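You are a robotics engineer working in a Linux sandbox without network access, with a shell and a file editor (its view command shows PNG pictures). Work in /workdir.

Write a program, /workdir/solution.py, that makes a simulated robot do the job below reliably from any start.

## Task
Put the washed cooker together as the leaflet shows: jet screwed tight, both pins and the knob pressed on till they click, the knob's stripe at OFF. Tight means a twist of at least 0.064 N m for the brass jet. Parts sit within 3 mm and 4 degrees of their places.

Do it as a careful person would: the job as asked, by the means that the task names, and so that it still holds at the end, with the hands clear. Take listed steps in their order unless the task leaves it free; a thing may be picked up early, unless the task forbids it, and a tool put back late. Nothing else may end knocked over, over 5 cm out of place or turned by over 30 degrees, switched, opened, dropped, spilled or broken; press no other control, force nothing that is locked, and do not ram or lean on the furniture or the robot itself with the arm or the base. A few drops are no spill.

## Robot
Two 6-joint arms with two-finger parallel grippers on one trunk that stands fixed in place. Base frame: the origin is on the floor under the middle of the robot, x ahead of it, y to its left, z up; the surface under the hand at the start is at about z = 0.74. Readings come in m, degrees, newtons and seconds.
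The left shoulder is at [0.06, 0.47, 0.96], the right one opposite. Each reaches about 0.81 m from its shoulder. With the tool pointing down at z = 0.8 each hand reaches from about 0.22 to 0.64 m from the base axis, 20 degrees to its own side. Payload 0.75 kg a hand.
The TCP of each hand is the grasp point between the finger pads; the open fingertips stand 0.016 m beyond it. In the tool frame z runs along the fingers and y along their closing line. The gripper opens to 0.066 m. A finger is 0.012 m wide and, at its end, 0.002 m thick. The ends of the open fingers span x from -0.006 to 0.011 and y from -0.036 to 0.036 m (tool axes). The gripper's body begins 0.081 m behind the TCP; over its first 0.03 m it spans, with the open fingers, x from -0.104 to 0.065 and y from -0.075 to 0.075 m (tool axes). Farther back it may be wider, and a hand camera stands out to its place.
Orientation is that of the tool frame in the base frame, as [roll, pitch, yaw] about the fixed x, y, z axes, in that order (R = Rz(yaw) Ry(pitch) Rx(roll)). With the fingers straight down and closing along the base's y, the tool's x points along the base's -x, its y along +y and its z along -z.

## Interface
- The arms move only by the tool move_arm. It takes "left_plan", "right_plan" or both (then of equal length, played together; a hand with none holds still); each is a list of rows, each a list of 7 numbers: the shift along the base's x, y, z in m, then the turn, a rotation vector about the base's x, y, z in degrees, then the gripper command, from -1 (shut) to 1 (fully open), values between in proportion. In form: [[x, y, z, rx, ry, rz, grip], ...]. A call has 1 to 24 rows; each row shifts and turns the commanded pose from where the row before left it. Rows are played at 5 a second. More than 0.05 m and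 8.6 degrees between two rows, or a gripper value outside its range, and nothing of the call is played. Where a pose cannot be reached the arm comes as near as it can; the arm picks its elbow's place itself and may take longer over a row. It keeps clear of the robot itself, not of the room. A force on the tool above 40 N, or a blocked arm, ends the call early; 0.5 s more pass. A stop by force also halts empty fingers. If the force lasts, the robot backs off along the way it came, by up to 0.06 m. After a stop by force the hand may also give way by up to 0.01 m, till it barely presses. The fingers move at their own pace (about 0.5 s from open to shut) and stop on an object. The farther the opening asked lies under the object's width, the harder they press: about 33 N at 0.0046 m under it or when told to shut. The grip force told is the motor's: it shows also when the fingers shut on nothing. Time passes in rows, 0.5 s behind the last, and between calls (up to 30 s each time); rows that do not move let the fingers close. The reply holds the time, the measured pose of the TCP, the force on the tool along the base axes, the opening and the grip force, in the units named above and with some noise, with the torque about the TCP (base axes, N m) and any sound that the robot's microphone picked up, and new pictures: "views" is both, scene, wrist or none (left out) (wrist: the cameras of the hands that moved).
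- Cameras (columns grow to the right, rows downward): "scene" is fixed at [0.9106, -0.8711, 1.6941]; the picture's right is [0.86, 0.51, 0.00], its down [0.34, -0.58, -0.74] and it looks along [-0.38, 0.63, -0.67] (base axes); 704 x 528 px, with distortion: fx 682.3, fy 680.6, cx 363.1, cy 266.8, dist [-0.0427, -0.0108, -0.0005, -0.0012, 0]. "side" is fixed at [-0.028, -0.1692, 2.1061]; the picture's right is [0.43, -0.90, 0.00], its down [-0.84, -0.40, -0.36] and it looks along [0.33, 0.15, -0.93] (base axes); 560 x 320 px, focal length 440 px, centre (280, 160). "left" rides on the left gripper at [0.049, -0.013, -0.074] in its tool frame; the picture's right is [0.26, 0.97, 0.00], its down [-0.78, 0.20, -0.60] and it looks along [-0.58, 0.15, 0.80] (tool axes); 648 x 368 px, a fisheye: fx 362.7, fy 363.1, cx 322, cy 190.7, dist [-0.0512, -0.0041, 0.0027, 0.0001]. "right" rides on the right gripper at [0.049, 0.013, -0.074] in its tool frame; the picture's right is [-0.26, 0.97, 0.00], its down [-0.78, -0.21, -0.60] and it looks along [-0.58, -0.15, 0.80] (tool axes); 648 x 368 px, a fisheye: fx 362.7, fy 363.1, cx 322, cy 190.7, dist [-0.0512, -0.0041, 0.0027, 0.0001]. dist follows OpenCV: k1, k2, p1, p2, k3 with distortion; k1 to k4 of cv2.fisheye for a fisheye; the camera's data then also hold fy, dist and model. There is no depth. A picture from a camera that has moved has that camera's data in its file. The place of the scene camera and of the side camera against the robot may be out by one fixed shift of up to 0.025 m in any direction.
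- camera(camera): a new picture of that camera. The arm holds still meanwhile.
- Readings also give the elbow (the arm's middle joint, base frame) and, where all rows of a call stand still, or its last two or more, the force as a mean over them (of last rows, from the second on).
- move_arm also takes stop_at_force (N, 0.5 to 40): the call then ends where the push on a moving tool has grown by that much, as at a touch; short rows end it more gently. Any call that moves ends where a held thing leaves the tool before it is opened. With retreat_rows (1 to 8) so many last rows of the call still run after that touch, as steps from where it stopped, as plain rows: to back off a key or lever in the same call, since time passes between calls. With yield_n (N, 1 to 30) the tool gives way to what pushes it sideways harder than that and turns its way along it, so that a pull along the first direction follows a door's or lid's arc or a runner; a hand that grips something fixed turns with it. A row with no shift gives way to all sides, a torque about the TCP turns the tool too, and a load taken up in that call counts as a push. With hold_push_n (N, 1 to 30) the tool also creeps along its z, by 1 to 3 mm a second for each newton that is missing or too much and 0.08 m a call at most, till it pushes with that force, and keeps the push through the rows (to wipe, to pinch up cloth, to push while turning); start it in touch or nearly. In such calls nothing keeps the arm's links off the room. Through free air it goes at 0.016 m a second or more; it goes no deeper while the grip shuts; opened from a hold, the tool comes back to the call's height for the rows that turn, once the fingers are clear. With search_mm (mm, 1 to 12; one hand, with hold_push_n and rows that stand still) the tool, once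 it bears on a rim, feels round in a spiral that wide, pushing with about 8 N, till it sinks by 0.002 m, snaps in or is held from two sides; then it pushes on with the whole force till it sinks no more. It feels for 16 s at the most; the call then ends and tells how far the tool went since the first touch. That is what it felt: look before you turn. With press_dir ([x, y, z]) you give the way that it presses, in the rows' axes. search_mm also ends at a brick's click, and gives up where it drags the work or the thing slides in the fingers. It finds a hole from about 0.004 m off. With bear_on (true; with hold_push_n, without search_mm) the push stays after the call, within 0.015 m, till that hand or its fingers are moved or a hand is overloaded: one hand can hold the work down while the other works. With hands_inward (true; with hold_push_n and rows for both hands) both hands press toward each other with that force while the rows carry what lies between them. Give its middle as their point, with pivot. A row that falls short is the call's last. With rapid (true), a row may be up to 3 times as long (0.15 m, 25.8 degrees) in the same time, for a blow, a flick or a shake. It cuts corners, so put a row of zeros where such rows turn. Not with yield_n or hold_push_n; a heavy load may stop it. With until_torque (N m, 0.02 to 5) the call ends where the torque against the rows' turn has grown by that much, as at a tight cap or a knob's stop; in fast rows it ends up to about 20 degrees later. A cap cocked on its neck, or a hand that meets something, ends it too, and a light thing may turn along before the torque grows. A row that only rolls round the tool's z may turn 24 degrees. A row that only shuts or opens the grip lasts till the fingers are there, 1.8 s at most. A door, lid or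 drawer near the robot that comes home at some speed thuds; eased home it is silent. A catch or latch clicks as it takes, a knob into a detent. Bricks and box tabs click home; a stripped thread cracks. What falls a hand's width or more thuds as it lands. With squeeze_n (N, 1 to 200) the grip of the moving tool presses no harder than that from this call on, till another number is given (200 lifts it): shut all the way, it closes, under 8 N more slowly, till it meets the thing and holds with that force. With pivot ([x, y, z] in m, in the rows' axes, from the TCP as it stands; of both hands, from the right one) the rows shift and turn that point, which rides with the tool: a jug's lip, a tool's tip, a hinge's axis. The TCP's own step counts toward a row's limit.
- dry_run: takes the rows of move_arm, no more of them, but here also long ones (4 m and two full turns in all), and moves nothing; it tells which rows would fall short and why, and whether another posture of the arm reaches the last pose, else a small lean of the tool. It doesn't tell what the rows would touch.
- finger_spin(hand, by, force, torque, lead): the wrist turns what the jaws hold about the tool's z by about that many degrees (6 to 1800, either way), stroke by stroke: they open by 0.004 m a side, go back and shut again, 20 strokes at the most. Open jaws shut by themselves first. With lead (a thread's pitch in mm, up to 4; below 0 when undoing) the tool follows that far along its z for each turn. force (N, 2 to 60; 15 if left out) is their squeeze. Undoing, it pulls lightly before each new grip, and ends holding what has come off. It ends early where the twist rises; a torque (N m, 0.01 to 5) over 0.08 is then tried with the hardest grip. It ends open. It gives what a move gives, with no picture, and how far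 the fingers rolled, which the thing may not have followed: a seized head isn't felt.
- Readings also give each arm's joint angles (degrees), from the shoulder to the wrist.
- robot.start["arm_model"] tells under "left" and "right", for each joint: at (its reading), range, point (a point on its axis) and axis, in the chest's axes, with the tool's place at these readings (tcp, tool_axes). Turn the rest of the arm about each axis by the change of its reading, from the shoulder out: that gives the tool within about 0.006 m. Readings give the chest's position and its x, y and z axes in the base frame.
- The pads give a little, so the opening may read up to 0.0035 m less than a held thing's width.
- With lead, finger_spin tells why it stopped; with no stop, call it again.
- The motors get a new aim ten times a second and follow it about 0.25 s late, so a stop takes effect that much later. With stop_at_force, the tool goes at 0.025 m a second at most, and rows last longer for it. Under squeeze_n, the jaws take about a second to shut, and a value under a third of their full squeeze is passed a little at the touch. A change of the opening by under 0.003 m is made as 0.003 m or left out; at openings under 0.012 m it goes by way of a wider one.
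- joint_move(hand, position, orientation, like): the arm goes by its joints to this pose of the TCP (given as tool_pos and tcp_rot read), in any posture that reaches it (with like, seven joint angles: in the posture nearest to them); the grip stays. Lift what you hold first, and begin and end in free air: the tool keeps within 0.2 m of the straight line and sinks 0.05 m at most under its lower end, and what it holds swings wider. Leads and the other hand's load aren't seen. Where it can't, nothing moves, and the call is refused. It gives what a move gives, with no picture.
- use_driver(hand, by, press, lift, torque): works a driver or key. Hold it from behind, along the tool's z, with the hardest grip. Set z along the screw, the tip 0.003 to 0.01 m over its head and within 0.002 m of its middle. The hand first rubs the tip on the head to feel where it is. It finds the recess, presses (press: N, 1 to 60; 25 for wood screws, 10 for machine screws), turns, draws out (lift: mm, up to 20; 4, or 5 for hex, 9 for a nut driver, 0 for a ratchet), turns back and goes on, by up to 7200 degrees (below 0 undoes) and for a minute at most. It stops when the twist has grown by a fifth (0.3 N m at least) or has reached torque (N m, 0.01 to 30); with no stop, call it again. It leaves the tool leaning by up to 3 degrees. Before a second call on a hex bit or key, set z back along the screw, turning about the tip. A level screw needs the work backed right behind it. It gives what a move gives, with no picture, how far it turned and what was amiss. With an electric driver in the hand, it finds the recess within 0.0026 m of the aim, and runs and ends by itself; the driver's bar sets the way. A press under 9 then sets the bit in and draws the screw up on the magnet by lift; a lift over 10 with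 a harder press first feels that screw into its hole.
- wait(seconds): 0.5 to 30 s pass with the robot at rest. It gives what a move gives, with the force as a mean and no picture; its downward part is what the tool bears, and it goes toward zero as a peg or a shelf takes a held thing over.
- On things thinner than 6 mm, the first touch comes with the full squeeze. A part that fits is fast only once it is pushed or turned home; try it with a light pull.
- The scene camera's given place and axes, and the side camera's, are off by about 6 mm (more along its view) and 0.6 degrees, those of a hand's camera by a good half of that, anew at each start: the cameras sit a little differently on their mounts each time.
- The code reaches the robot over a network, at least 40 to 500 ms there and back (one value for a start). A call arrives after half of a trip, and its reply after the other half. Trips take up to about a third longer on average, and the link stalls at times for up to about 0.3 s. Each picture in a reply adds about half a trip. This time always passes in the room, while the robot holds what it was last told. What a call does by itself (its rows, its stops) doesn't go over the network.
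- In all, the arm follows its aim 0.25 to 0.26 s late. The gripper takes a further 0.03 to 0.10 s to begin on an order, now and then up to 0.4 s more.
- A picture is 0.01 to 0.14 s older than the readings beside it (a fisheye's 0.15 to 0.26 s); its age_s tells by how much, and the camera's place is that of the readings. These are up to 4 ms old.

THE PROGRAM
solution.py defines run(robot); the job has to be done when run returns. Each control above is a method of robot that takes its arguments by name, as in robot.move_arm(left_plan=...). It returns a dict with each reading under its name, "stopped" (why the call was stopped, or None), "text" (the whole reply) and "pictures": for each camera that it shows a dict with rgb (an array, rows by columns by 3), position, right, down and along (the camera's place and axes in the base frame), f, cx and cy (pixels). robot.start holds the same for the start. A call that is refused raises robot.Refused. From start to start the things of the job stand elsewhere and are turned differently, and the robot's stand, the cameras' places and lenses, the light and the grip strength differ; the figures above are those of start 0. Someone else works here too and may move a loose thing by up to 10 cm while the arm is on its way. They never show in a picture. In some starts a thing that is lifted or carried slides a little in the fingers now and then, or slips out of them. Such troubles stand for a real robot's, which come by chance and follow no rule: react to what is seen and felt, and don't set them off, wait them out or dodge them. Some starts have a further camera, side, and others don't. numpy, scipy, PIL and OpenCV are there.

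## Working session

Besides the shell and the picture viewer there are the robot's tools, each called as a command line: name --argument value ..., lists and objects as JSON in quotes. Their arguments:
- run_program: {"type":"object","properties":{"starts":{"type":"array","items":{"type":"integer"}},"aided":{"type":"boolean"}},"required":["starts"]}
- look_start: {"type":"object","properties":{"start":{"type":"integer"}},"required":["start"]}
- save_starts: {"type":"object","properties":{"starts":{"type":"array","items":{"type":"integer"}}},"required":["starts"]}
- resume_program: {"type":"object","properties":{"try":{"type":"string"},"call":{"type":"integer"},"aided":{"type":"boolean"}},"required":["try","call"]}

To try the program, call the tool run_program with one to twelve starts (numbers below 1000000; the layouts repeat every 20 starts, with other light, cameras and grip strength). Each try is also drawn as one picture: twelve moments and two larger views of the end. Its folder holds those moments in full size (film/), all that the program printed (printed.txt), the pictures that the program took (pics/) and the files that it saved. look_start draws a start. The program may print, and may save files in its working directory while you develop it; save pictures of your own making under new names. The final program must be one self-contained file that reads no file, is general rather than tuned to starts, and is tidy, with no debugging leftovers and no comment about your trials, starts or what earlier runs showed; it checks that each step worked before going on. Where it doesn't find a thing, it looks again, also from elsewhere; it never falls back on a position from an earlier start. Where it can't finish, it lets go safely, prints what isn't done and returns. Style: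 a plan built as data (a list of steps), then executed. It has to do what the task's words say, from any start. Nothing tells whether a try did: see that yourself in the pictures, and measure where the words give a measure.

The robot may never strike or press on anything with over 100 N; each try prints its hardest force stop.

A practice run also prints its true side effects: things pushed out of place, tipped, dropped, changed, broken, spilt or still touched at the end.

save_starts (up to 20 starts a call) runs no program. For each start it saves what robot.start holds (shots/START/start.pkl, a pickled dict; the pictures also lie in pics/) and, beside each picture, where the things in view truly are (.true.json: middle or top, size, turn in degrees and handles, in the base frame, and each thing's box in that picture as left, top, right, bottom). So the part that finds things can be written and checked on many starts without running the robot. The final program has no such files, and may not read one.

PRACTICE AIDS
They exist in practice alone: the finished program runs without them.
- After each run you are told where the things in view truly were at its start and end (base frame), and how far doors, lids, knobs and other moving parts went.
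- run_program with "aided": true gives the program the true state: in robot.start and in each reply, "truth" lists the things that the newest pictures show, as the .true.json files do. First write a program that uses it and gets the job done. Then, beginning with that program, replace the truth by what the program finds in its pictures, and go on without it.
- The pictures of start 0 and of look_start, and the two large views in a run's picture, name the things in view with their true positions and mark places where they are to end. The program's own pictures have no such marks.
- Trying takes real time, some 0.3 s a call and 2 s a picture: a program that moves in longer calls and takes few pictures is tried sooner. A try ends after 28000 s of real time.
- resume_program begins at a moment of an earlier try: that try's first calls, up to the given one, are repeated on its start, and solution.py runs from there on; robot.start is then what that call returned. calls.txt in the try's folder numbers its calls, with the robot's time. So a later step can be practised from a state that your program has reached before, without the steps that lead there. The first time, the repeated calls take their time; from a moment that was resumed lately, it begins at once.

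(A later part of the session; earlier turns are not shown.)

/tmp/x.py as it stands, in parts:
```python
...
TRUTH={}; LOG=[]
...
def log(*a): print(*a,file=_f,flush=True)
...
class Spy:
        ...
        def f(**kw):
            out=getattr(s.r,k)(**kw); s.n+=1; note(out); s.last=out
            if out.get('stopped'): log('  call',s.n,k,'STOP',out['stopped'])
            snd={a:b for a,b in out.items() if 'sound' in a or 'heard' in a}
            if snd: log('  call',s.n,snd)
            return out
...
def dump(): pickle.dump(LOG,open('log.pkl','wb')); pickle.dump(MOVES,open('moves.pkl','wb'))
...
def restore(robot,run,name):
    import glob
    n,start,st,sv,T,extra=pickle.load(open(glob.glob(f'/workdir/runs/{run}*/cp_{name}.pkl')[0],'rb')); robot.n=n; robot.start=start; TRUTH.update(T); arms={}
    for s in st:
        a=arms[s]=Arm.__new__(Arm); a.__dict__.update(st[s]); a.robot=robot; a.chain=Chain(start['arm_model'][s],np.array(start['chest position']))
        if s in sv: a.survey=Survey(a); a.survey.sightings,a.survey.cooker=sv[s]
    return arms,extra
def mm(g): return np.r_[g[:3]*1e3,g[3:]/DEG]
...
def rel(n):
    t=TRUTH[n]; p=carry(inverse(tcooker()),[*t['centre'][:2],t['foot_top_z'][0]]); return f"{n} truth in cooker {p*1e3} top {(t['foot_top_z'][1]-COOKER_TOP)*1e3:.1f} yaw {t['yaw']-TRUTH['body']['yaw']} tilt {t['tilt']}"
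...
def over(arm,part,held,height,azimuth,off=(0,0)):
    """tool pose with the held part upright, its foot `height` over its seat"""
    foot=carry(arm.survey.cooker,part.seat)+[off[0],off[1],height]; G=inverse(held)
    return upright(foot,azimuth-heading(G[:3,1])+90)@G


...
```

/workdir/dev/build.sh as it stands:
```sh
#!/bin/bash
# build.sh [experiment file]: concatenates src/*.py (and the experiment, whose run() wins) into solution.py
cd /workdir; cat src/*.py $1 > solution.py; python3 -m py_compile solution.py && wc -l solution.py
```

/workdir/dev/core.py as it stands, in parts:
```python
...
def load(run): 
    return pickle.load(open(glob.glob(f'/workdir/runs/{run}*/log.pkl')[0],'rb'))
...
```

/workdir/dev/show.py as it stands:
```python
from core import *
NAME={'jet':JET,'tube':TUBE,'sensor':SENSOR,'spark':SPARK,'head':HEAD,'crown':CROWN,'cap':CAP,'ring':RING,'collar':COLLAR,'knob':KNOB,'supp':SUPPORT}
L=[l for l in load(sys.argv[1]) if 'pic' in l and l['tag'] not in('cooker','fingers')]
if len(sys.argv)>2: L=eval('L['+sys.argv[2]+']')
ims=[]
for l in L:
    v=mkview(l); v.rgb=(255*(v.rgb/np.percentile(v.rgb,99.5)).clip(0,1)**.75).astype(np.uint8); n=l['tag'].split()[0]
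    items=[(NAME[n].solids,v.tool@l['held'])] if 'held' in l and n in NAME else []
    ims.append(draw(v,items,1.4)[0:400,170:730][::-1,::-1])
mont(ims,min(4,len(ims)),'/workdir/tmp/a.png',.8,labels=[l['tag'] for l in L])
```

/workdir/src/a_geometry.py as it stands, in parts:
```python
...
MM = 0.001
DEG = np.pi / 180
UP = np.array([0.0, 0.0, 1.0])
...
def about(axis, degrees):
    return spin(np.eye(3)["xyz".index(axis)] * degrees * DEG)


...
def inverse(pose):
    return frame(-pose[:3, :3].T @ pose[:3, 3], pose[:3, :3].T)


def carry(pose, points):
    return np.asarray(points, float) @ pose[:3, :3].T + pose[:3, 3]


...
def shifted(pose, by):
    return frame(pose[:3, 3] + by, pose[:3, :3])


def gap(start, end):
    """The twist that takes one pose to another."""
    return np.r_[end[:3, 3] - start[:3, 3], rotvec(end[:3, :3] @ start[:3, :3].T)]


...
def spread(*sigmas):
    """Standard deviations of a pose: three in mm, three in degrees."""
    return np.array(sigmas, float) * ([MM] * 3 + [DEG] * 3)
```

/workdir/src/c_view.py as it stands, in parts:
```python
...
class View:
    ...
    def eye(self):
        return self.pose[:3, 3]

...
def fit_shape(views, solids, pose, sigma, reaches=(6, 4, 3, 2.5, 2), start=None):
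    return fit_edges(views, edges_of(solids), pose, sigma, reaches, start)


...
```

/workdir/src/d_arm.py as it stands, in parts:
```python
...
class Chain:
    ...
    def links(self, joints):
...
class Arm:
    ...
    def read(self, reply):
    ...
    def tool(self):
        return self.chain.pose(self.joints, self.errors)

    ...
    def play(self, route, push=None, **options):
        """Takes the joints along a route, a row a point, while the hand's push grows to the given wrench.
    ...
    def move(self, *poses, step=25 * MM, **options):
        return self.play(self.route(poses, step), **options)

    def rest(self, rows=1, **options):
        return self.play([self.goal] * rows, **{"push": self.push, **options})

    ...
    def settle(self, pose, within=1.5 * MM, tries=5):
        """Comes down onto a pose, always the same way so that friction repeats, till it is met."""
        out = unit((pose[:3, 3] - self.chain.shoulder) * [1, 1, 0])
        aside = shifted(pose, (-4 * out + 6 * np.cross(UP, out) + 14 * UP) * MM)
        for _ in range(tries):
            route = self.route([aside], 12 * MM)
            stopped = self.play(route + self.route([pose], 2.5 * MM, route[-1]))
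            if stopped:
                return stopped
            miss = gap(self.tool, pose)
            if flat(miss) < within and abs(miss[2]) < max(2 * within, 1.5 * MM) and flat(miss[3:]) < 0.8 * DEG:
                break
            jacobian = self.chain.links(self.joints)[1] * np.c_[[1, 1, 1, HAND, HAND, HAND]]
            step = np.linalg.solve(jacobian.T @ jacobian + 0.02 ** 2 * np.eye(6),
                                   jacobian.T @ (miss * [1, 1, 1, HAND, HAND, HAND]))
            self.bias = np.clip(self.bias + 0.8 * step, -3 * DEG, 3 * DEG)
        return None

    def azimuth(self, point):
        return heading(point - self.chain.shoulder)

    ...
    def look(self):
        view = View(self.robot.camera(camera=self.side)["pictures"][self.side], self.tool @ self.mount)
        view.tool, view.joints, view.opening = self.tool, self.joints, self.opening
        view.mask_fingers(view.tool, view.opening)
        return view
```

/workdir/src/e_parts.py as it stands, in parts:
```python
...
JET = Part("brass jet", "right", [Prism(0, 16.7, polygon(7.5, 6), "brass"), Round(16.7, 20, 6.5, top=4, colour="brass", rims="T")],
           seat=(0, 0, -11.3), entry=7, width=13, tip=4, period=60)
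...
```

```bash
cd /workdir; cat runs/014_start0/log.txt; python3 dev/show.py 014 :8
```

```text
held [ 1.   0.1 -0.1 -0.9 -0.2  1.4]
  [105] hover miss [ 1.5 -0.6  0.8  0.1 -0.1 -0. ] F [-10.8  -9.3   2.7] T [-11.   6.   1.] open 13.4 32.4
jet truth in cooker [ 1.4 -1.6  0.5] top 21.5 yaw 265.0 tilt 3
  [107] 8 miss [ 1.8 -0.6 -0.1  0.1 -0.  -0.1] F [-10.6  -8.6   2.6] T [-11.  10.  -1.] open 13.4 32.6
foot [ 1.8 -0.5  7.9] jet truth in cooker [ 1.4 -0.6 -3.5] top 17.5 yaw 265.0 tilt 3
  [108] 6 miss [ 2.9  0.1  2.1  0.4 -0.3 -0.2] F [-6.5 -4.8  2.1] T [-10.   7.  -1.] open 13.4 33.3
foot [3.1 0.3 8.1] jet truth in cooker [ 2.4 -0.6 -2.5] top 18.5 yaw 265.0 tilt 3
  [109] 4 miss [ 3.9  0.5  4.4  0.7 -0.7 -0.3] F [2.6 2.4 2.1] T [-11.  10.   4.] open 13.4 33.3
foot [4.2 0.9 8.5] jet truth in cooker [ 3.3  0.5 -2.5] top 18.5 yaw 265.0 tilt 4
  [110] 2 miss [ 4.   0.5  6.2  0.6 -0.5 -0.3] F [-10.9  -7.8   3.7] T [12. -5. -1.] open 13.4 32.7
foot [4.2 0.8 8.3] jet truth in cooker [ 3.3  0.5 -2.5] top 18.5 yaw 265.0 tilt 3
  [111] 0 miss [ 4.   0.4  8.2  0.5 -0.6 -0.2] F [-9.3 -9.2  6.2] T [-4. -1.  0.] open 13.4 32.9
foot [4.2 0.7 8.3] jet truth in cooker [ 3.3  0.5 -2.5] top 18.5 yaw 265.0 tilt 3
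jet truth in cooker [ 3.3  0.5 -2.5] top 18.5 yaw 265.0 tilt 3
  [113] push miss [ 2.3 -1.9 -0.5 -0.8 -0.2 -0. ] F [-1.6 -2.2  0. ] T [ 8. -3. -3.] open 13.4 33.0
foot [ 2.4 -2.2  7.8]
checkpoint on call 113
  [114] turned miss [ 3.3 -2.5 -0.6  1.   1.  -1.2] F [ -5.9 -12.7   5. ] T [ 8.  5. 11.] open 13.4 33.1
foot [ 2.9 -2.1  7.7]
jet truth in cooker [ 1.4 -1.6 -3.5] top 18.5 yaw 204.0 tilt 3
  [116] open miss [-1.9  1.8 -4.3  0.2  0.5 -0.6] F [ -7.4 -10.4   1.6] T [12.  5.  5.] open 24.4 0.1
  [117] back miss [ 0.2  0.3  0.9  0.1 -0.1 -0.1] F [-11.9 -10.4   2.7] T [-1. -5. -8.] open 24.4 0.1
foot [0.2 0.3 9.2]
jet truth in cooker [ 15.9  -9.9 -20.5] top 1.5 yaw -77.0 tilt 96
  [120] closed miss [ 0.7  1.2  1.1  0.2 -0.1  0.1] F [-9.  -7.6  1.5] T [-1. -5. -6.] open 0.0 26.1
  [121] turned miss [-6.1  1.6 -9.5  0.7  1.7 -0.6] F [ -8.5 -12.2   2.2] T [3. 1. 9.] open 0.0 25.7
foot [-6.8  1.7 -1.3]
jet truth in cooker [ 15.9  -9.9 -20.5] top 1.5 yaw -77.0 tilt 96
  [123] open miss [-4.2  4.2 -2.9  0.3  0.3 -0.3] F [-2.8 -3.6  1.4] T [-8. 13. -9.] open 23.9 0.2
  [124] back miss [ 1.4  1.   0.3 -0.1  0.1 -0.1] F [-11.7  -9.3   1.8] T [-1. -8. -6.] open 23.9 0.0
foot [1.3 1.  8.5]
jet truth in cooker [ 15.9  -9.9 -20.5] top 1.5 yaw -77.0 tilt 96
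  [127] closed miss [ 1.3  1.4  0.6  0.  -0.1  0.2] F [-9.5 -8.   1.4] T [ 4. -2. -5.] open 0.1 0.0
  [128] turned miss [-5.   1.3 -5.6  0.9  1.4 -0.8] F [ -8.6 -12.4   4.4] T [ 7. -6.  8.] open 0.1 0.2
foot [-5.6  1.5  2.6]
jet truth in cooker [ 15.9  -9.9 -20.5] top 1.5 yaw -77.0 tilt 96
  [130] open miss [-5.   4.5 -3.1  0.2  0.5 -0.4] F [ -7.1 -11.    0.6] T [ 1.  8. -1.] open 24.1 0.1
  [131] back miss [ 0.6 -0.4  0.1 -0.   0.1 -0.5] F [-11.7 -10.3   2.2] T [-4. -6. -6.] open 24.1 0.0
foot [ 0.6 -0.4  8.3]
jet truth in cooker [ 15.9  -9.9 -20.5] top 1.5 yaw -77.0 tilt 96
  [134] closed miss [ 1.2  0.9  1.   0.3 -0.3  0. ] F [-2.3 -2.   1.1] T [-3.  7.  8.] open 0.0 17.7
  [135] turned miss [-6.6  0.9 -8.6  0.7  1.8 -0.6] F [ -7.8 -12.    2.8] T [ 5.  4. 11.] open 0.0 18.1
foot [-7.4  1.  -0.4]
jet truth in cooker [ 15.9  -9.9 -20.5] top 1.5 yaw -77.0 tilt 96
  [137] open miss [-5.2  4.8 -2.1  0.4  0.4 -0.4] F [ -7.9 -10.8   0.9] T [10.  1.  8.] open 23.9 0.0
  [138] back miss [ 1.2  0.3  0.7  0.1  0.2 -0.3] F [-11.  -10.    1.8] T [ 5. -4. -9.] open 23.9 0.1
foot [1.1 0.3 9. ]
jet truth in cooker [ 15.9  -9.9 -20.5] top 1.5 yaw -77.0 tilt 96
  [141] closed miss [ 1.3  1.2  0.4  0.2 -0.   0.2] F [-9.3 -7.8  1.5] T [ 1. -2. -5.] open 0.4 0.1
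```

View /workdir/tmp/a.png

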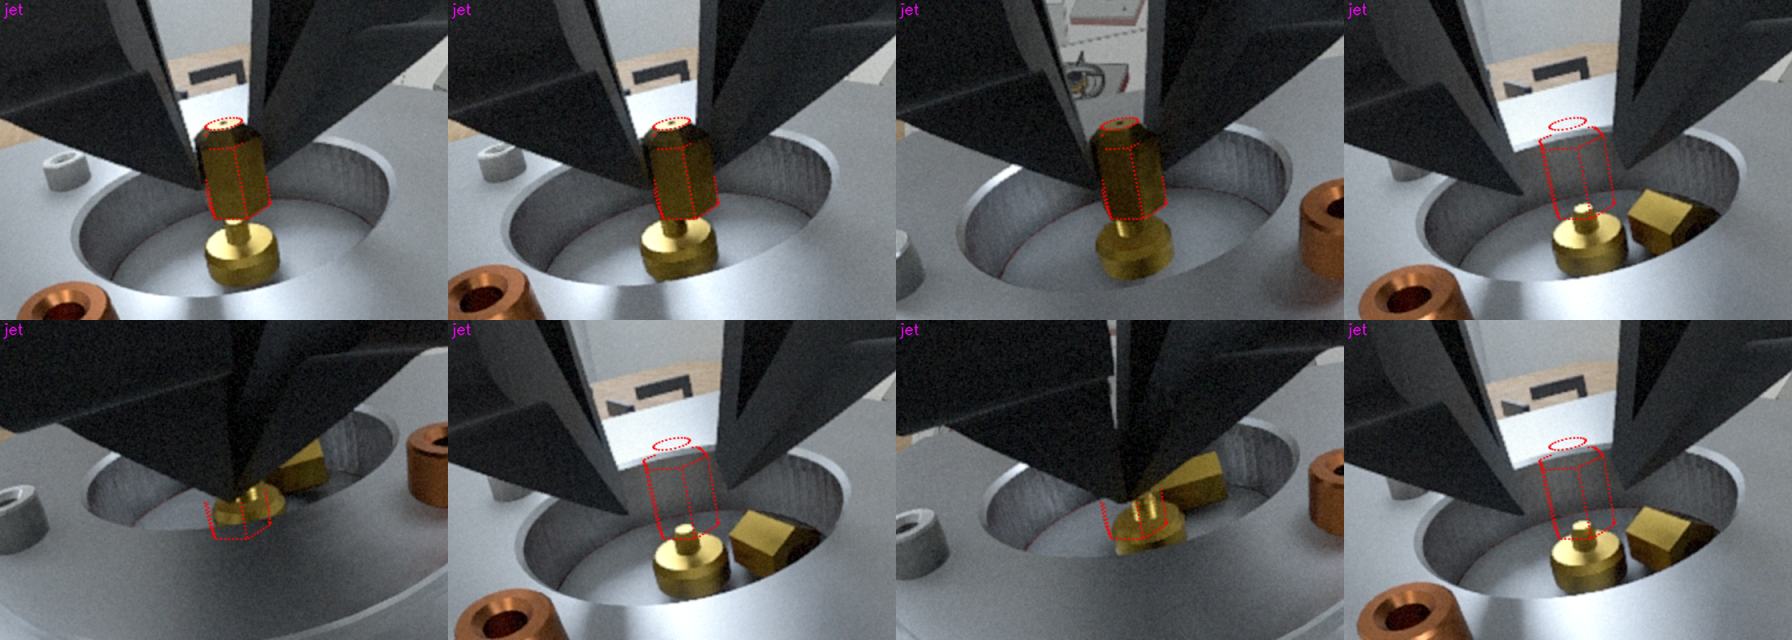

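```bash
cd /workdir/dev; cat > x1.py <<'E'


def run(robot):
    robot=Spy(robot)
    try:
        arms,X=restore(robot,'013','hover'); arm=arms['right']; held=X['held']; lean=X['lean']
        seat=carry(arm.survey.cooker,JET.seat); az=arm.azimuth(seat); R=about('z',az)
        H=over(arm,JET,held,JET.entry+16*MM,az)
        for back,step in (((-4,6,14),2.5),((-10,12,20),2.5),((-10,12,20),5),((-10,12,20),1.3),((8,12,20),2.5),((0,0,20),2.5),((-5,6,10),15)):
            E=[];Q=[]
            for k in range(7):
                route=arm.route([shifted(H,R@np.array(back)*MM)],12*MM); arm.play(route+arm.route([H],step*MM,route[-1]))
                E.append(R.T@gap(H,arm.tool)[:3]*1e3); Q.append((arm.joints-arm.order)/DEG)
            E=np.array(E); Q=np.array(Q); np.set_printoptions(precision=2)
            log(back,step,'mean',E.mean(0),'sd',E.std(0),'q',Q.mean(0),Q.std(0)); log('      r',E[:,0],'t',E[:,1],'z',E[:,2])
    finally: dump()
E
cat x0.py x1.py > /tmp/x.py; ./build.sh /tmp/x.py
```

```text
900 solution.py
```

resume_program --try "013_start0" --call 98

```text
start 0: the program ran to its end; ended at 286 s after 49 calls; force stops 0; side effects: hob jet is still touched; picture: runs/015_start0/film.png
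truly, at the start (base frame, m): spare cooker body middle [0.495, 0.034, 0.785], turned -93.0 degrees; mixing tube middle [0.63, -0.381, 0.761], turned -91.0 degrees; burner head middle [0.415, -0.189, 0.755], turned -91.0 degrees; brass burner crown middle [0.414, -0.291, 0.754], turned -91.0 degrees; burner cap middle [0.466, -0.377, 0.751], turned -91.0 degrees; drip ring middle [0.584, -0.241, 0.753], turned -91.0 degrees; spare pan support middle [0.573, 0.329, 0.774], turned -89.0 degrees; knob collar middle [0.4, 0.415, 0.748], turned -89.0 degrees; brass jet middle [0.551, -0.38, 0.754], turned 89.0 degrees; spare cooker knob middle [0.378, 0.347, 0.756], turned -121.0 degrees; spark pin middle [0.402, 0.232, 0.765], turned 91.0 degrees; flame sensor middle [0.401, 0.272, 0.765], turned 91.0 degrees; pin block middle [0.402, 0.252, 0.75], turned -89.0 degrees; pan support tray middle [0.519, 0.329, 0.747], turned -89.0 degrees; burner tray middle [0.522, -0.277, 0.747], turned -91.0 degrees
truly, at the end (base frame, m): spare cooker body middle [0.495, 0.034, 0.785], turned -93.0 degrees; mixing tube middle [0.631, -0.381, 0.761], turned -91.0 degrees; burner head middle [0.415, -0.189, 0.755], turned -91.0 degrees; brass burner crown middle [0.414, -0.291, 0.754], turned -91.0 degrees; burner cap middle [0.466, -0.377, 0.751], turned -91.0 degrees; drip ring middle [0.584, -0.241, 0.753], turned -91.0 degrees; spare pan support middle [0.573, 0.329, 0.774], turned -89.0 degrees; knob collar middle [0.4, 0.415, 0.748], turned -89.0 degrees; brass jet middle [0.519, 0.034, 0.83], turned 143.0 degrees; spare cooker knob middle [0.378, 0.347, 0.756], turned -121.0 degrees; spark pin middle [0.402, 0.232, 0.765], turned 91.0 degrees; pin block middle [0.402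, 0.252, 0.75], turned -89.0 degrees; cooker leaflet middle [0.81, 0.049, 0.873], turned -92.0 degrees; pan support tray middle [0.519, 0.329, 0.747], turned -89.0 degrees; burner tray middle [0.522, -0.277, 0.747], turned -91.0 degrees
```

```bash
cd /workdir; cat runs/015_start0/log.txt
```

```text
(-4, 6, 14) 2.5 mean [ 0.02  0.06 -1.15] sd [0.41 0.21 0.16] q [0.2  0.55 1.36 0.   0.14 0.11] [0.02 0.09 0.17 0.01 0.06 0.03]
      r [ 0.05  0.44 -0.54 -0.52 -0.16  0.5   0.36] t [ 0.13  0.2   0.23  0.09  0.17 -0.44  0.01] z [-1.48 -0.98 -0.98 -1.1  -1.21 -1.09 -1.2 ]
(-10, 12, 20) 2.5 mean [ 0.02  0.32 -0.87] sd [0.21 0.32 0.4 ] q [ 0.23  0.57  1.21 -0.08  0.33  0.23] [0.04 0.08 0.24 0.21 0.29 0.16]
      r [-0.21 -0.16 -0.04  0.02  0.14 -0.04  0.46] t [ 0.13 -0.02  0.52  0.39 -0.18  0.57  0.8 ] z [-0.88 -1.13 -1.25 -0.83 -1.21 -0.8   0.02]
(-10, 12, 20) 5 mean [ 0.   -0.03 -1.31] sd [0.42 0.58 0.43] q [ 0.22  0.57  1.32 -0.18  0.16  0.4 ] [0.06 0.05 0.13 0.12 0.15 0.2 ]
      r [ 0.74  0.01 -0.42  0.15  0.39 -0.35 -0.49] t [ 0.01  0.57 -1.01  0.1  -0.7   0.13  0.68] z [-0.88 -1.32 -1.32 -1.41 -1.21 -0.82 -2.24]
(-10, 12, 20) 1.3 mean [ 0.01  0.41 -0.74] sd [0.43 0.56 0.32] q [ 0.27  0.56  1.21 -0.24  0.36  0.34] [0.05 0.09 0.22 0.16 0.23 0.17]
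      r [-0.13  0.12 -0.17 -0.28  0.96 -0.48  0.06] t [-0.23  0.3   1.16  1.02 -0.06 -0.21  0.9 ] z [-0.94 -0.94 -1.05 -1.02 -0.11 -0.63 -0.52]
(8, 12, 20) 2.5 mean [2.22 0.4  2.1 ] sd [0.37 0.54 0.69] q [ 0.29  1.86  0.06 -0.41  0.42  0.66] [0.07 0.03 0.1  0.22 0.1  0.21]
      r [2.44 2.64 1.59 1.8  2.09 2.47 2.52] t [-0.55 -0.07  0.58  0.26  0.78  0.63  1.21] z [2.74 3.14 1.09 1.41 1.67 2.49 2.16]
(0, 0, 20) 2.5 mean [ 1.11 -1.98  0.91] sd [1.06 0.54 1.98] q [ 0.09  0.57  0.41 -0.33  0.35  0.12] [0.02 0.1  0.24 0.22 0.18 0.19]
      r [-1.2   1.5   2.33  1.06  1.94  0.72  1.4 ] t [-1.13 -1.55 -2.22 -2.34 -2.87 -1.63 -2.13] z [-3.56  1.3   2.3   1.23  2.68  0.17  2.23]
(-5, 6, 10) 15 mean [ 0.09  0.26 -0.86] sd [0.36 0.82 0.56] q [0.21 0.57 1.23 0.04 0.28 0.2 ] [0.11 0.1  0.18 0.36 0.16 0.33]
      r [ 0.29  0.45  0.2   0.53 -0.3  -0.53 -0.03] t [-0.06 -0.26 -0.23 -0.38 -0.17  0.86  2.03] z [-0.37  0.22 -1.17 -1.36 -1.34 -0.68 -1.31]
```

```bash
cd /workdir/dev; python3 - <<'E'
s=open('../src/d_arm.py').read()
s=s.replace("(-4 * out + 6 * np.cross(UP, out) + 14 * UP) * MM)\n        for _ in range(tries):","(-7 * out + 8 * np.cross(UP, out) + 15 * UP) * MM)\n        for attempt in range(tries):")
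s=s.replace("self.bias + 0.8 * step,","self.bias + max(0.9 / (attempt + 1), min(0.9, np.linalg.norm(miss[:3]) / (4 * MM))) * step,")
s=s.replace("abs(miss[2]) < max(2 * within, 1.5 * MM)","abs(miss[2]) < max(2 * within, 1.2 * MM)")
open('../src/d_arm.py','w').write(s)
E
cat > x1.py <<'E'


def run(robot):
    robot=Spy(robot)
    try:
        arms,X=restore(robot,'013','hover'); arm=arms['right']; held=X['held']; lean=X['lean']
        seat=carry(arm.survey.cooker,JET.seat); az=arm.azimuth(seat); R=about('z',az)
        v=arm.look(); f=fit_shape([v],JET.solids,arm.tool@held,spread(.3,.5,.5,2,2,2)); log('held',mm(gap(arm.tool@held,f.pose))); held=inverse(arm.tool)@f.pose
        def where(): return R.T@((arm.tool@held)[:3,3]-seat)*1e3
        for off in ((0,0),(-.8,0),(-1.6,0),(-2.4,0),(.8,0),(1.6,0),(-.5,1),(-.5,2),(-.5,-1),(-.5,-2),(-.5,0)):
            o=(R@[*off,0])[:2]*MM; n=robot.n
            arm.settle(over(arm,JET,held,10*MM,az+30,o),.5*MM,8); a=where(); n=robot.n-n; t=TRUTH['jet']['centre']
            arm.move(over(arm,JET,held,7*MM,az+30,o),step=1*MM); b=where()
            arm.move(over(arm,JET,held,5*MM,az+30,o),step=1*MM); log(off,n,a,b,where(),rel('jet'))
            arm.move(over(arm,JET,held,14*MM,az+30,o),step=3*MM)
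    finally: dump()
E
cat x0.py x1.py > /tmp/x.py; ./build.sh /tmp/x.py
```

```text
900 solution.py
```

resume_program --try "013_start0" --call 98 --aided true

```text
start 0: the program ran to its end; ended at 275 s after 69 calls; force stops 0; side effects: hob jet is still touched; picture: runs/016_start0/film.png
truly, at the start (base frame, m): spare cooker body middle [0.495, 0.034, 0.785], turned -93.0 degrees; mixing tube middle [0.63, -0.381, 0.761], turned -91.0 degrees; burner head middle [0.415, -0.189, 0.755], turned -91.0 degrees; brass burner crown middle [0.414, -0.291, 0.754], turned -91.0 degrees; burner cap middle [0.466, -0.377, 0.751], turned -91.0 degrees; drip ring middle [0.584, -0.241, 0.753], turned -91.0 degrees; spare pan support middle [0.573, 0.329, 0.774], turned -89.0 degrees; knob collar middle [0.4, 0.415, 0.748], turned -89.0 degrees; brass jet middle [0.551, -0.38, 0.754], turned 89.0 degrees; spare cooker knob middle [0.378, 0.347, 0.756], turned -121.0 degrees; spark pin middle [0.402, 0.232, 0.765], turned 91.0 degrees; flame sensor middle [0.401, 0.272, 0.765], turned 91.0 degrees; pin block middle [0.402, 0.252, 0.75], turned -89.0 degrees; pan support tray middle [0.519, 0.329, 0.747], turned -89.0 degrees; burner tray middle [0.522, -0.277, 0.747], turned -91.0 degrees
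truly, at the end (base frame, m): spare cooker body middle [0.494, 0.034, 0.785], turned -93.0 degrees; mixing tube middle [0.631, -0.381, 0.761], turned -91.0 degrees; burner head middle [0.415, -0.189, 0.755], turned -91.0 degrees; brass burner crown middle [0.414, -0.291, 0.754], turned -91.0 degrees; burner cap middle [0.466, -0.377, 0.751], turned -91.0 degrees; drip ring middle [0.584, -0.241, 0.753], turned -91.0 degrees; spare pan support middle [0.573, 0.329, 0.774], turned -89.0 degrees; knob collar middle [0.4, 0.415, 0.748], turned -89.0 degrees; brass jet middle [0.519, 0.032, 0.815], turned 175.0 degrees; spare cooker knob middle [0.378, 0.347, 0.756], turned -121.0 degrees; pin block middle [0.402, 0.252, 0.75], turned -89.0 degrees; cooker leaflet middle [0.81, 0.049, 0.873], turned -92.0 degrees; pan support tray middle [0.519, 0.329, 0.747], turned -89.0 degrees; burner tray middle [0.522, -0.277, 0.747], turned -91.0 degrees
```

```bash
cd /workdir; cat runs/016_start0/log.txt
```

```text
held [ 0.6 -0.5  0.1 -1.5 -0.1 -1.8]
(0, 0) 2 [0.4 0.  9.7] [ 0.5 -1.   8. ] [ 0.9 -1.1  7.5] jet truth in cooker [ 1.3  0.4 -3.5] top 17.5 yaw 265.0 tilt 3
(-0.8, 0) 5 [-0.9 -0.2 10.3] [ 0.6 -1.5  7.8] [ 2.  -2.   8.5] jet truth in cooker [ 2.3  0.4 -2.5] top 18.5 yaw 265.0 tilt 4
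(-1.6, 0) 7 [-1.4  0.1  9.7] [-0.7 -0.7  7.4] [ 1.3 -1.7  8.3] jet truth in cooker [ 1.3  0.4 -2.5] top 18.5 yaw 265.0 tilt 4
(-2.4, 0) 3 [-2.2  0.4 10.9] [-0.3 -0.7  9. ] [-0.5 -0.8  6.2] jet truth in cooker [ 0.4 -0.7 -4.5] top 16.5 yaw 265.0 tilt 4
(0.8, 0) 5 [ 0.5 -0.  10.9] [ 3.2 -0.4  9.6] [ 2.8 -0.1  8.3] jet truth in cooker [ 1.2  2.4 -2.5] top 18.5 yaw 265.0 tilt 5
(1.6, 0) 1 [ 1.5  0.2 10.6] [2.4 0.  8.2] [ 2.9 -0.1  8.2] jet truth in cooker [ 2.2  2.4 -2.5] top 18.5 yaw 266.0 tilt 4
(-0.5, 1) 1 [-0.5  1.4 11.1] [-0.   1.1  8.5] [1.1 1.2 8.5] jet truth in cooker [-0.8  2.3 -2.5] top 18.5 yaw 266.0 tilt 4
(-0.5, 2) 1 [-0.   2.1 11. ] [0.3 2.  8.4] [1.3 1.7 8.3] jet truth in cooker [-0.8  2.3 -2.5] top 18.5 yaw 266.0 tilt 4
(-0.5, -1) 1 [-0.6 -0.7  9.6] [ 0.8 -0.7  8.1] [ 2.8 -1.9  9.1] jet truth in cooker [ 3.3  1.5 -2.5] top 19.5 yaw 266.0 tilt 5
(-0.5, -2) 3 [-0.5 -2.2 10. ] [ 2.  -3.2  9.2] [ 3.4 -4.1  9.8] jet truth in cooker [ 5.3  0.6 -1.5] top 19.5 yaw 266.0 tilt 4
(-0.5, 0) 6 [-0.7 -0.2 10.6] [-0.3 -0.6  7.1] [-0.1 -0.7  5.4] jet truth in cooker [ 0.3  0.3 -5.5] top 14.5 yaw 267.0 tilt 0
```

```bash
cd /workdir/dev; cat > x1.py <<'E'


def run(robot):
    robot=Spy(robot)
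    try:
        arms,X=restore(robot,'013','hover'); arm=arms['right']; held=X['held']; lean=X['lean']
        seat=carry(arm.survey.cooker,JET.seat); az=arm.azimuth(seat); R=about('z',az)
        v=arm.look(); f=fit_shape([v],JET.solids,arm.tool@held,spread(.3,.5,.5,2,2,2)); log('held',mm(gap(arm.tool@held,f.pose))); held=inverse(arm.tool)@f.pose
        def where(): return R.T@((arm.tool@held)[:3,3]-seat)*1e3
        for off in ((0,0),(-.8,0),(-1.6,0),(-2.4,0),(.8,0),(1.6,0),(-.5,1),(-.5,2),(-.5,-1),(-.5,-2),(-.5,0)):
            o=(R@[off[0]+.6,off[1],0])[:2]*MM; n=robot.n
            arm.settle(over(arm,JET,held,11*MM,az+30,o),.5*MM,8); a=where(); n=robot.n-n; q=arm.joints
            arm.drag=arm.drag*[0,1,0,0,0,0]; arm.rest(); b=where(); e=np.eye(6)[1]/arm.chain.links(arm.goal)[1][2,1]*-MM
            arm.play([arm.goal+e*k for k in np.linspace(0,b[2]-8.5,4)[1:]]); c=where()
            arm.play([arm.goal+e*k for k in (1,2,3,4)]); log(off,n,a,b,c,where(),np.round((arm.joints-q)/DEG,2).tolist(),TRUTH['jet']['tilt'],TRUTH['jet']['foot_top_z'])
            arm.move(over(arm,JET,held,14*MM,az+30,o),step=3*MM)
    finally: dump()
E
cat x0.py x1.py > /tmp/x.py; ./build.sh /tmp/x.py
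```

```text
901 solution.py
```

resume_program --try "013_start0" --call 98 --aided true

```text
start 0: the program ran to its end; ended at 292 s after 81 calls; force stops 0; side effects: hob jet is still touched; picture: runs/017_start0/film.png
truly, at the start (base frame, m): spare cooker body middle [0.495, 0.034, 0.785], turned -93.0 degrees; mixing tube middle [0.63, -0.381, 0.761], turned -91.0 degrees; burner head middle [0.415, -0.189, 0.755], turned -91.0 degrees; brass burner crown middle [0.414, -0.291, 0.754], turned -91.0 degrees; burner cap middle [0.466, -0.377, 0.751], turned -91.0 degrees; drip ring middle [0.584, -0.241, 0.753], turned -91.0 degrees; spare pan support middle [0.573, 0.329, 0.774], turned -89.0 degrees; knob collar middle [0.4, 0.415, 0.748], turned -89.0 degrees; brass jet middle [0.551, -0.38, 0.754], turned 89.0 degrees; spare cooker knob middle [0.378, 0.347, 0.756], turned -121.0 degrees; spark pin middle [0.402, 0.232, 0.765], turned 91.0 degrees; flame sensor middle [0.401, 0.272, 0.765], turned 91.0 degrees; pin block middle [0.402, 0.252, 0.75], turned -89.0 degrees; pan support tray middle [0.519, 0.329, 0.747], turned -89.0 degrees; burner tray middle [0.522, -0.277, 0.747], turned -91.0 degrees
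truly, at the end (base frame, m): spare cooker body middle [0.495, 0.034, 0.785], turned -93.0 degrees; mixing tube middle [0.631, -0.381, 0.761], turned -91.0 degrees; burner head middle [0.415, -0.189, 0.755], turned -91.0 degrees; brass burner crown middle [0.414, -0.291, 0.754], turned -91.0 degrees; burner cap middle [0.466, -0.377, 0.751], turned -91.0 degrees; drip ring middle [0.584, -0.241, 0.753], turned -91.0 degrees; spare pan support middle [0.573, 0.329, 0.774], turned -89.0 degrees; knob collar middle [0.4, 0.415, 0.748], turned -89.0 degrees; brass jet middle [0.52, 0.033, 0.816], turned 175.0 degrees; spare cooker knob middle [0.378, 0.347, 0.756], turned -121.0 degrees; pin block middle [0.402, 0.252, 0.75], turned -89.0 degrees; cooker leaflet middle [0.81, 0.049, 0.873], turned -92.0 degrees; pan support tray middle [0.519, 0.329, 0.747], turned -89.0 degrees; burner tray middle [0.522, -0.277, 0.747], turned -91.0 degrees
```

```bash
cd /workdir; cat runs/017_start0/log.txt
```

```text
held [ 0.6 -0.4  0.1 -1.5 -0.1 -2.1]
(0, 0) 2 [ 0.6 -0.1 10.3] [ 1.7 -0.6 10.9] [ 1.2 -0.6  9.3] [ 0.1 -0.2  5.3] [-0.02, 0.57, -0.26, 0.03, 0.01, -0.09] 0 [0.803, 0.823]
(-0.8, 0) 3 [-0.5 -0.2 11.1] [ 0.8 -1.3 11.4] [ 0.5 -1.2 10.7] [ 0.2 -1.3  7.9] [-0.02, 0.25, 0.19, 0.12, -0.69, -0.1] 1 [0.806, 0.826]
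(-1.6, 0) 3 [-0.8 -0.1 11.4] [-0.2 -0.8 10.7] [ 0.9 -1.1 11.4] [ 0.3 -1.6  8.6] [-0.01, 0.29, 0.03, -0.06, -0.65, -0.27] 5 [0.806, 0.827]
(-2.4, 0) 1 [-1.6  0.4 10.8] [-0.7 -0.6 11.1] [-2.2  0.2  8.6] [-1.3  0.1  8.7] [-0.02, 0.3, -0.17, 0.1, -0.12, 0.05] 6 [0.806, 0.827]
(0.8, 0) 4 [ 1.6  0.4 10.7] [ 1.5  0.9 10.7] [1.5 0.7 9.1] [2.  0.6 9. ] [-0.03, 0.4, -0.45, 0.1, 0.18, -0.08] 6 [0.806, 0.827]
(1.6, 0) 1 [ 2.2 -0.4 11.7] [ 1.9 -0.2  9.5] [ 2.  -0.3  9.5] [ 2.5 -0.3  9. ] [-0.01, 0.43, -0.33, 0.1, 0.01, -0.07] 6 [0.806, 0.827]
(-0.5, 1) 5 [ 0.5  0.9 10.7] [ 0.3  0.5 10.2] [ 0.6  0.4 10.2] [1.3 0.1 8.9] [-0.02, 0.18, 0.06, 0.11, -0.47, 0.07] 6 [0.806, 0.827]
(-0.5, 2) 8 [ 0.2  1.1 11.5] [ 0.6  1.4 10.6] [0.2 1.2 8.5] [1.3 1.  8.9] [0.0, 0.52, -0.46, 0.15, -0.15, -0.07] 6 [0.806, 0.827]
(-0.5, -1) 3 [ 0.  -0.8 10.4] [ 0.6 -1.1 10.4] [ 0.  -0.5  9.1] [ 0.2 -0.8  8.6] [0.01, 0.28, -0.23, -0.05, -0.01, 0.46] 6 [0.806, 0.827]
(-0.5, -2) 1 [-0.4 -2.  11.1] [ 0.1 -2.1 10.4] [-0.4 -2.   8.6] [ 0.2 -1.9  8.6] [-0.0, 0.4, -0.28, 0.15, -0.1, 0.0] 6 [0.806, 0.827]
(-0.5, 0) 5 [ 0.3 -0.1 11.5] [ 1.6 -1.1 11.8] [ 1.5 -1.1 11. ] [ 1.4 -1.1  9. ] [-0.03, 0.17, 0.32, 0.42, -0.9, -0.28] 6 [0.806, 0.827]
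```

```bash
cd /workdir; python3 - <<'E'
import pickle,numpy as np
np.set_printoptions(suppress=True,linewidth=200,precision=2,sign=' ',floatmode='fixed')
M=pickle.load(open('/workdir/runs/017_start0/moves.pkl','rb'))
for a,m in zip(M[:26],M[1:27]): print(m['n'],'%2d'%m['rows'],'du',np.degrees(m['order']-a['order']),'dq',np.degrees(m['joints']-a['joints']),'q-u',np.degrees(m['joints']-m['order']),'F',m['F'].round(0))
E
```

```text
101 10 du [ 0.01 -0.04 -0.03  0.18 -0.25 -0.16] dq [ 0.10  0.08 -0.26 -0.32 -0.18  0.07] q-u [ 0.25  0.55  1.25 -0.44  0.06  0.32] F [-11.00 -10.00   3.00]
102  1 du [ 0.30  0.00  0.28 -0.09 -0.20  0.40] dq [-0.01 -0.03  0.07  0.15 -0.40 -0.16] q-u [-0.06  0.52  1.04 -0.20 -0.14 -0.24] F [-6.00 -4.00  2.00]
103  3 du [ 0.00  0.21  0.00  0.00  0.00  0.00] dq [-0.00  0.14 -0.02 -0.03  0.07 -0.01] q-u [-0.06  0.45  1.02 -0.23 -0.07 -0.26] F [-6.00 -4.00  2.00]
104  4 du [ 0.00  0.34  0.00  0.00  0.00  0.00] dq [-0.01  0.46 -0.31 -0.09  0.34  0.09] q-u [-0.07  0.57  0.71 -0.32  0.27 -0.17] F [-4.00 -4.00  3.00]
105  4 du [-0.00 -2.01 -0.23 -0.39  0.47  0.66] dq [ 0.05  0.19 -0.89 -0.47  0.90  1.01] q-u [-0.02  2.77  0.06 -0.41  0.70  0.17] F [-3.00 -2.00 -3.00]
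106 10 du [-0.31  1.21  0.47  0.65 -0.47 -1.29] dq [-0.09 -0.56  0.89  0.90 -0.90 -1.32] q-u [ 0.20  1.00  0.49 -0.16  0.28  0.14] F [-12.00 -10.00   2.00]
107 10 du [-0.04 -0.44  0.76  0.17 -0.21 -0.02] dq [-0.05 -0.89  1.51  0.16 -0.32  0.09] q-u [ 0.19  0.55  1.23 -0.17  0.16  0.25] F [-13.00 -10.00   1.00]
108 10 du [ 0.01  0.13 -0.20  0.04 -0.02 -0.10] dq [-0.01  0.37 -0.65 -0.01  0.22  0.01] q-u [ 0.17  0.78  0.77 -0.22  0.41  0.37] F [-13.00 -10.00   2.00]
109  1 du [ 0.30  0.00  0.28 -0.11 -0.20  0.40] dq [-0.01 -0.02  0.08  0.00 -0.50 -0.20] q-u [-0.14  0.77  0.57 -0.11  0.11 -0.23] F [-4.00 -4.00  0.00]
110  3 du [ 0.00  0.25  0.00  0.00  0.00  0.00] dq [ 0.02  0.02  0.07 -0.07 -0.04  0.14] q-u [-0.12  0.54  0.64 -0.18  0.07 -0.09] F [-2.00 -2.00  2.00]
111  4 du [ 0.00  0.34  0.00  0.00  0.00  0.00] dq [-0.03  0.25  0.04  0.18 -0.15 -0.05] q-u [-0.15  0.44  0.69 -0.00 -0.08 -0.13] F [ 0.00  1.00  3.00]
112  4 du [-0.00 -2.05 -0.23 -0.39  0.47  0.67] dq [ 0.06 -0.09 -0.51 -0.43  0.80  0.58] q-u [-0.09  2.41  0.41 -0.04  0.25 -0.22] F [ 8.00  8.00 -4.00]
113 10 du [-0.31  1.21  0.46  0.66 -0.47 -1.29] dq [ 0.02 -0.78  1.59  0.37 -0.79 -0.75] q-u [ 0.24  0.42  1.54 -0.33 -0.07  0.32] F [-12.00 -10.00   1.00]
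114 10 du [-0.04  0.25 -0.49  0.20  0.18 -0.19] dq [ 0.04  0.32 -0.64  0.26  0.04  0.17] q-u [ 0.31  0.49  1.39 -0.28 -0.21  0.67] F [-11.00  -9.00   2.00]
115 10 du [-0.03  0.00  0.01 -0.03  0.08 -0.15] dq [-0.15  0.20 -0.45  0.00  0.64 -0.28] q-u [ 0.19  0.68  0.94 -0.25  0.35  0.54] F [-11.00 -10.00   2.00]
116  1 du [ 0.30  0.00  0.28 -0.12 -0.20  0.40] dq [-0.00  0.06  0.07 -0.01 -0.35 -0.02] q-u [-0.11  0.75  0.72 -0.14  0.20  0.12] F [-3.00 -2.00  2.00]
117  3 du [ 0.00  0.18  0.00  0.00  0.00  0.00] dq [-0.01 -0.04  0.09  0.23 -0.38 -0.37] q-u [-0.12  0.52  0.81  0.09 -0.18 -0.25] F [ 2.00  1.00  1.00]
118  4 du [ 0.00  0.34  0.00  0.00  0.00  0.00] dq [-0.00  0.26 -0.12 -0.28  0.08  0.12] q-u [-0.12  0.44  0.68 -0.18 -0.10 -0.13] F [-10.00 -10.00   4.00]
119  4 du [-0.00 -1.99 -0.23 -0.39  0.47  0.67] dq [-0.00  0.12 -0.25 -0.33  0.84  0.59] q-u [-0.13  2.55  0.66 -0.12  0.27 -0.21] F [ 6.00  5.00 -3.00]
120 10 du [-0.31  1.22  0.45  0.68 -0.47 -1.29] dq [ 0.08 -0.77  1.11  0.69 -0.77 -1.05] q-u [ 0.26  0.57  1.33 -0.11 -0.03  0.03] F [-11.00 -10.00   1.00]
121  1 du [ 0.30  0.00  0.28 -0.14 -0.20  0.40] dq [-0.03 -0.01  0.05  0.02 -0.36 -0.07] q-u [-0.07  0.55  1.10  0.05 -0.19 -0.44] F [-3.00 -2.00  2.00]
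122  3 du [ 0.00  0.22  0.00  0.00  0.00  0.00] dq [-0.01  0.27 -0.20 -0.05  0.50  0.18] q-u [-0.08  0.59  0.90 -0.00  0.31 -0.26] F [-3.00 -3.00  2.00]
123  4 du [ 0.00  0.34  0.00  0.00  0.00  0.00] dq [ 0.01  0.05 -0.02  0.12 -0.26 -0.05] q-u [-0.06  0.30  0.88  0.12  0.05 -0.32] F [-6.00 -6.00  4.00]
124  4 du [-0.00 -2.03 -0.23 -0.39  0.47  0.67] dq [ 0.06  0.08 -0.41 -0.92  0.91  1.16] q-u [ 0.00  2.42  0.69 -0.41  0.49  0.17] F [ 0.00  2.00 -4.00]
125 10 du [-0.26  2.49 -2.10 -0.42  0.55 -0.17] dq [-0.02  0.48 -1.24 -0.17 -0.04 -0.05] q-u [ 0.25  0.41  1.54 -0.15 -0.10  0.29] F [-11.00 -10.00   2.00]
126 10 du [ 0.01  0.07 -0.13  0.17  0.03  0.14] dq [ 0.01 -0.08  0.17  0.07 -0.23 -0.04] q-u [ 0.24  0.26  1.84 -0.25 -0.35  0.11] F [-10.00  -8.00   2.00]
```

```bash
cd /workdir/dev; cat > x1.py <<'E'


def run(robot):
    robot=Spy(robot)
    try:
        arms,X=restore(robot,'013','hover'); arm=arms['right']; np.set_printoptions(precision=2,sign=' ',floatmode='fixed')
        arm.move(shifted(arm.tool,UP*.015)); arm.drag*=0; arm.rest()
        def go(tag,rows):
            q=arm.joints; p=arm.tool; arm.read(robot.move_arm(right_plan=[list(r)+[-1] for r in rows])); log(tag,(arm.joints-q)/DEG,mm(gap(p,arm.tool)))
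        z=np.zeros(6); e=np.eye(6)
        for k in range(4): go('zero ',[z])
        for k in range(6): go('z .1 ',[e[2]*.0001*(-1)**k])
        for k in range(4): go('z +-.1',[e[2]*.0001,-e[2]*.0001])
        for k in range(4): go('z +-1',[e[2]*.001,-e[2]*.001])
        for k in range(4): go('r +-.1',[e[3]*.1,-e[3]*.1])
        for k in range(4): go('zero ',[z]*4)
        for k in range(3):
            q=arm.joints; arm.read(robot.wait(seconds=2)); log('wait',(arm.joints-q)/DEG)
    finally: dump()
E
cat x0.py x1.py > /tmp/x.py; ./build.sh /tmp/x.py
```

```text
903 solution.py
```

resume_program --try "013_start0" --call 98

```text
start 0: the program ran to its end; ended at 173 s after 31 calls; force stops 0; side effects: hob jet is still touched; picture: runs/018_start0/film.png
truly, at the start (base frame, m): spare cooker body middle [0.495, 0.034, 0.785], turned -93.0 degrees; mixing tube middle [0.63, -0.381, 0.761], turned -91.0 degrees; burner head middle [0.415, -0.189, 0.755], turned -91.0 degrees; brass burner crown middle [0.414, -0.291, 0.754], turned -91.0 degrees; burner cap middle [0.466, -0.377, 0.751], turned -91.0 degrees; drip ring middle [0.584, -0.241, 0.753], turned -91.0 degrees; spare pan support middle [0.573, 0.329, 0.774], turned -89.0 degrees; knob collar middle [0.4, 0.415, 0.748], turned -89.0 degrees; brass jet middle [0.551, -0.38, 0.754], turned 89.0 degrees; spare cooker knob middle [0.378, 0.347, 0.756], turned -121.0 degrees; spark pin middle [0.402, 0.232, 0.765], turned 91.0 degrees; flame sensor middle [0.401, 0.272, 0.765], turned 91.0 degrees; pin block middle [0.402, 0.252, 0.75], turned -89.0 degrees; pan support tray middle [0.519, 0.329, 0.747], turned -89.0 degrees; burner tray middle [0.522, -0.277, 0.747], turned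 -91.0 degrees
truly, at the end (base frame, m): spare cooker body middle [0.495, 0.034, 0.785], turned -93.0 degrees; mixing tube middle [0.631, -0.381, 0.761], turned -91.0 degrees; burner head middle [0.415, -0.189, 0.755], turned -91.0 degrees; brass burner crown middle [0.414, -0.291, 0.754], turned -91.0 degrees; burner cap middle [0.466, -0.377, 0.751], turned -91.0 degrees; drip ring middle [0.584, -0.241, 0.753], turned -91.0 degrees; spare pan support middle [0.573, 0.329, 0.774], turned -89.0 degrees; knob collar middle [0.4, 0.415, 0.748], turned -89.0 degrees; brass jet middle [0.52, 0.034, 0.831], turned 142.0 degrees; spare cooker knob middle [0.378, 0.347, 0.756], turned -121.0 degrees; spark pin middle [0.402, 0.232, 0.765], turned 91.0 degrees; pin block middle [0.402, 0.252, 0.75], turned -89.0 degrees; cooker leaflet middle [0.81, 0.049, 0.873], turned -92.0 degrees; pan support tray middle [0.519, 0.329, 0.747], turned -89.0 degrees; burner tray middle [0.522, -0.277, 0.747], turned -91.0 degrees
```

```bash
cd /workdir; cat runs/018_start0/log.txt
```

```text
zero  [-0.00 -0.02 -0.00  0.01  0.01  0.04] [ 0.01 -0.00  0.20  0.02  0.02 -0.03]
zero  [ 0.00 -0.02  0.00  0.00  0.01 -0.00] [ 0.00  0.01  0.19  0.01 -0.00  0.00]
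zero  [ 0.01 -0.00 -0.01  0.00 -0.00  0.00] [-0.01  0.09  0.10  0.01 -0.01  0.00]
zero  [-0.01 -0.01  0.01 -0.00  0.01 -0.00] [ 0.01 -0.08 -0.00 -0.01  0.01 -0.00]
z .1  [-0.00 -0.06  0.11 -0.00 -0.22 -0.03] [ 0.21  0.16  0.44  0.12 -0.13  0.02]
z .1  [-0.00 -0.00 -0.01 -0.02  0.00  0.10] [ 0.09 -0.01  0.10  0.04  0.02 -0.07]
z .1  [ 0.00 -0.04  0.03  0.00  0.02  0.00] [-0.08 -0.07  0.19 -0.01  0.01  0.00]
z .1  [ 0.01 -0.09  0.32 -0.00 -0.19  0.01] [-0.52 -0.48 -0.82 -0.03  0.03  0.00]
z .1  [ 0.00 -0.03  0.04  0.00  0.00  0.00] [-0.10 -0.09  0.02 -0.01  0.01  0.00]
z .1  [ 0.01 -0.01  0.00 -0.06  0.00  0.03] [-0.00  0.00  0.09 -0.02 -0.03  0.01]
z +-.1 [ 0.00 -0.02  0.00  0.00  0.01 -0.00] [ 0.00  0.01  0.19  0.01 -0.01  0.00]
z +-.1 [ 0.01 -0.02  0.01  0.00  0.01  0.00] [-0.09  0.01  0.09 -0.00  0.01  0.00]
z +-.1 [-0.02  0.01 -0.03 -0.00 -0.01 -0.01] [ 0.27 -0.03  0.11  0.02 -0.03 -0.01]
z +-.1 [ 0.02 -0.03  0.02 -0.03  0.00  0.07] [-0.12  0.09  0.21  0.02  0.01 -0.03]
z +-1 [ 0.00 -0.02  0.00  0.00  0.01 -0.00] [ 0.00  0.01  0.19  0.01 -0.01  0.00]
z +-1 [ 0.01 -0.04  0.05  0.00 -0.02  0.00] [-0.11 -0.02  0.19  0.01 -0.01  0.00]
z +-1 [ 0.01  0.01 -0.07  0.00  0.20 -0.00] [-0.21 -0.14 -0.11 -0.11  0.09  0.00]
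z +-1 [-0.00 -0.01 -0.01  0.00 -0.03  0.00] [ 0.11  0.10  0.31  0.04 -0.03 -0.00]
r +-.1 [ 0.00 -0.03  0.00  0.00  0.02 -0.00] [ 0.00  0.01  0.29  0.01 -0.01  0.00]
r +-.1 [-0.01  0.02 -0.04 -0.00 -0.04 -0.00] [ 0.23  0.12  0.14  0.04 -0.04 -0.00]
r +-.1 [ 0.00 -0.03  0.04  0.00 -0.08  0.00] [ 0.04  0.12  0.30  0.06 -0.04  0.00]
r +-.1 [ 0.00 -0.01  0.00 -0.01  0.01  0.00] [-0.01  0.02  0.10 -0.00 -0.01  0.00]
zero  [ 0.01 -0.03  0.05  0.00 -0.02  0.00] [-0.11 -0.02  0.10  0.01 -0.00  0.00]
zero  [ 0.01 -0.03  0.00  0.00  0.01  0.00] [-0.10  0.11  0.29  0.01 -0.01  0.01]
zero  [-0.00 -0.03  0.02  0.00  0.00 -0.00] [-0.01 -0.01  0.22  0.01 -0.01  0.00]
zero  [-0.00 -0.02  0.04 -0.00 -0.05  0.00] [ 0.02  0.01  0.09  0.03 -0.02 -0.00]
wait [ 0.01 -0.00  0.01  0.00 -0.03  0.01]
wait [-0.00 -0.06  0.06 -0.00 -0.03  0.00]
wait [ 0.01 -0.01 -0.01  0.00  0.00  0.00]
```

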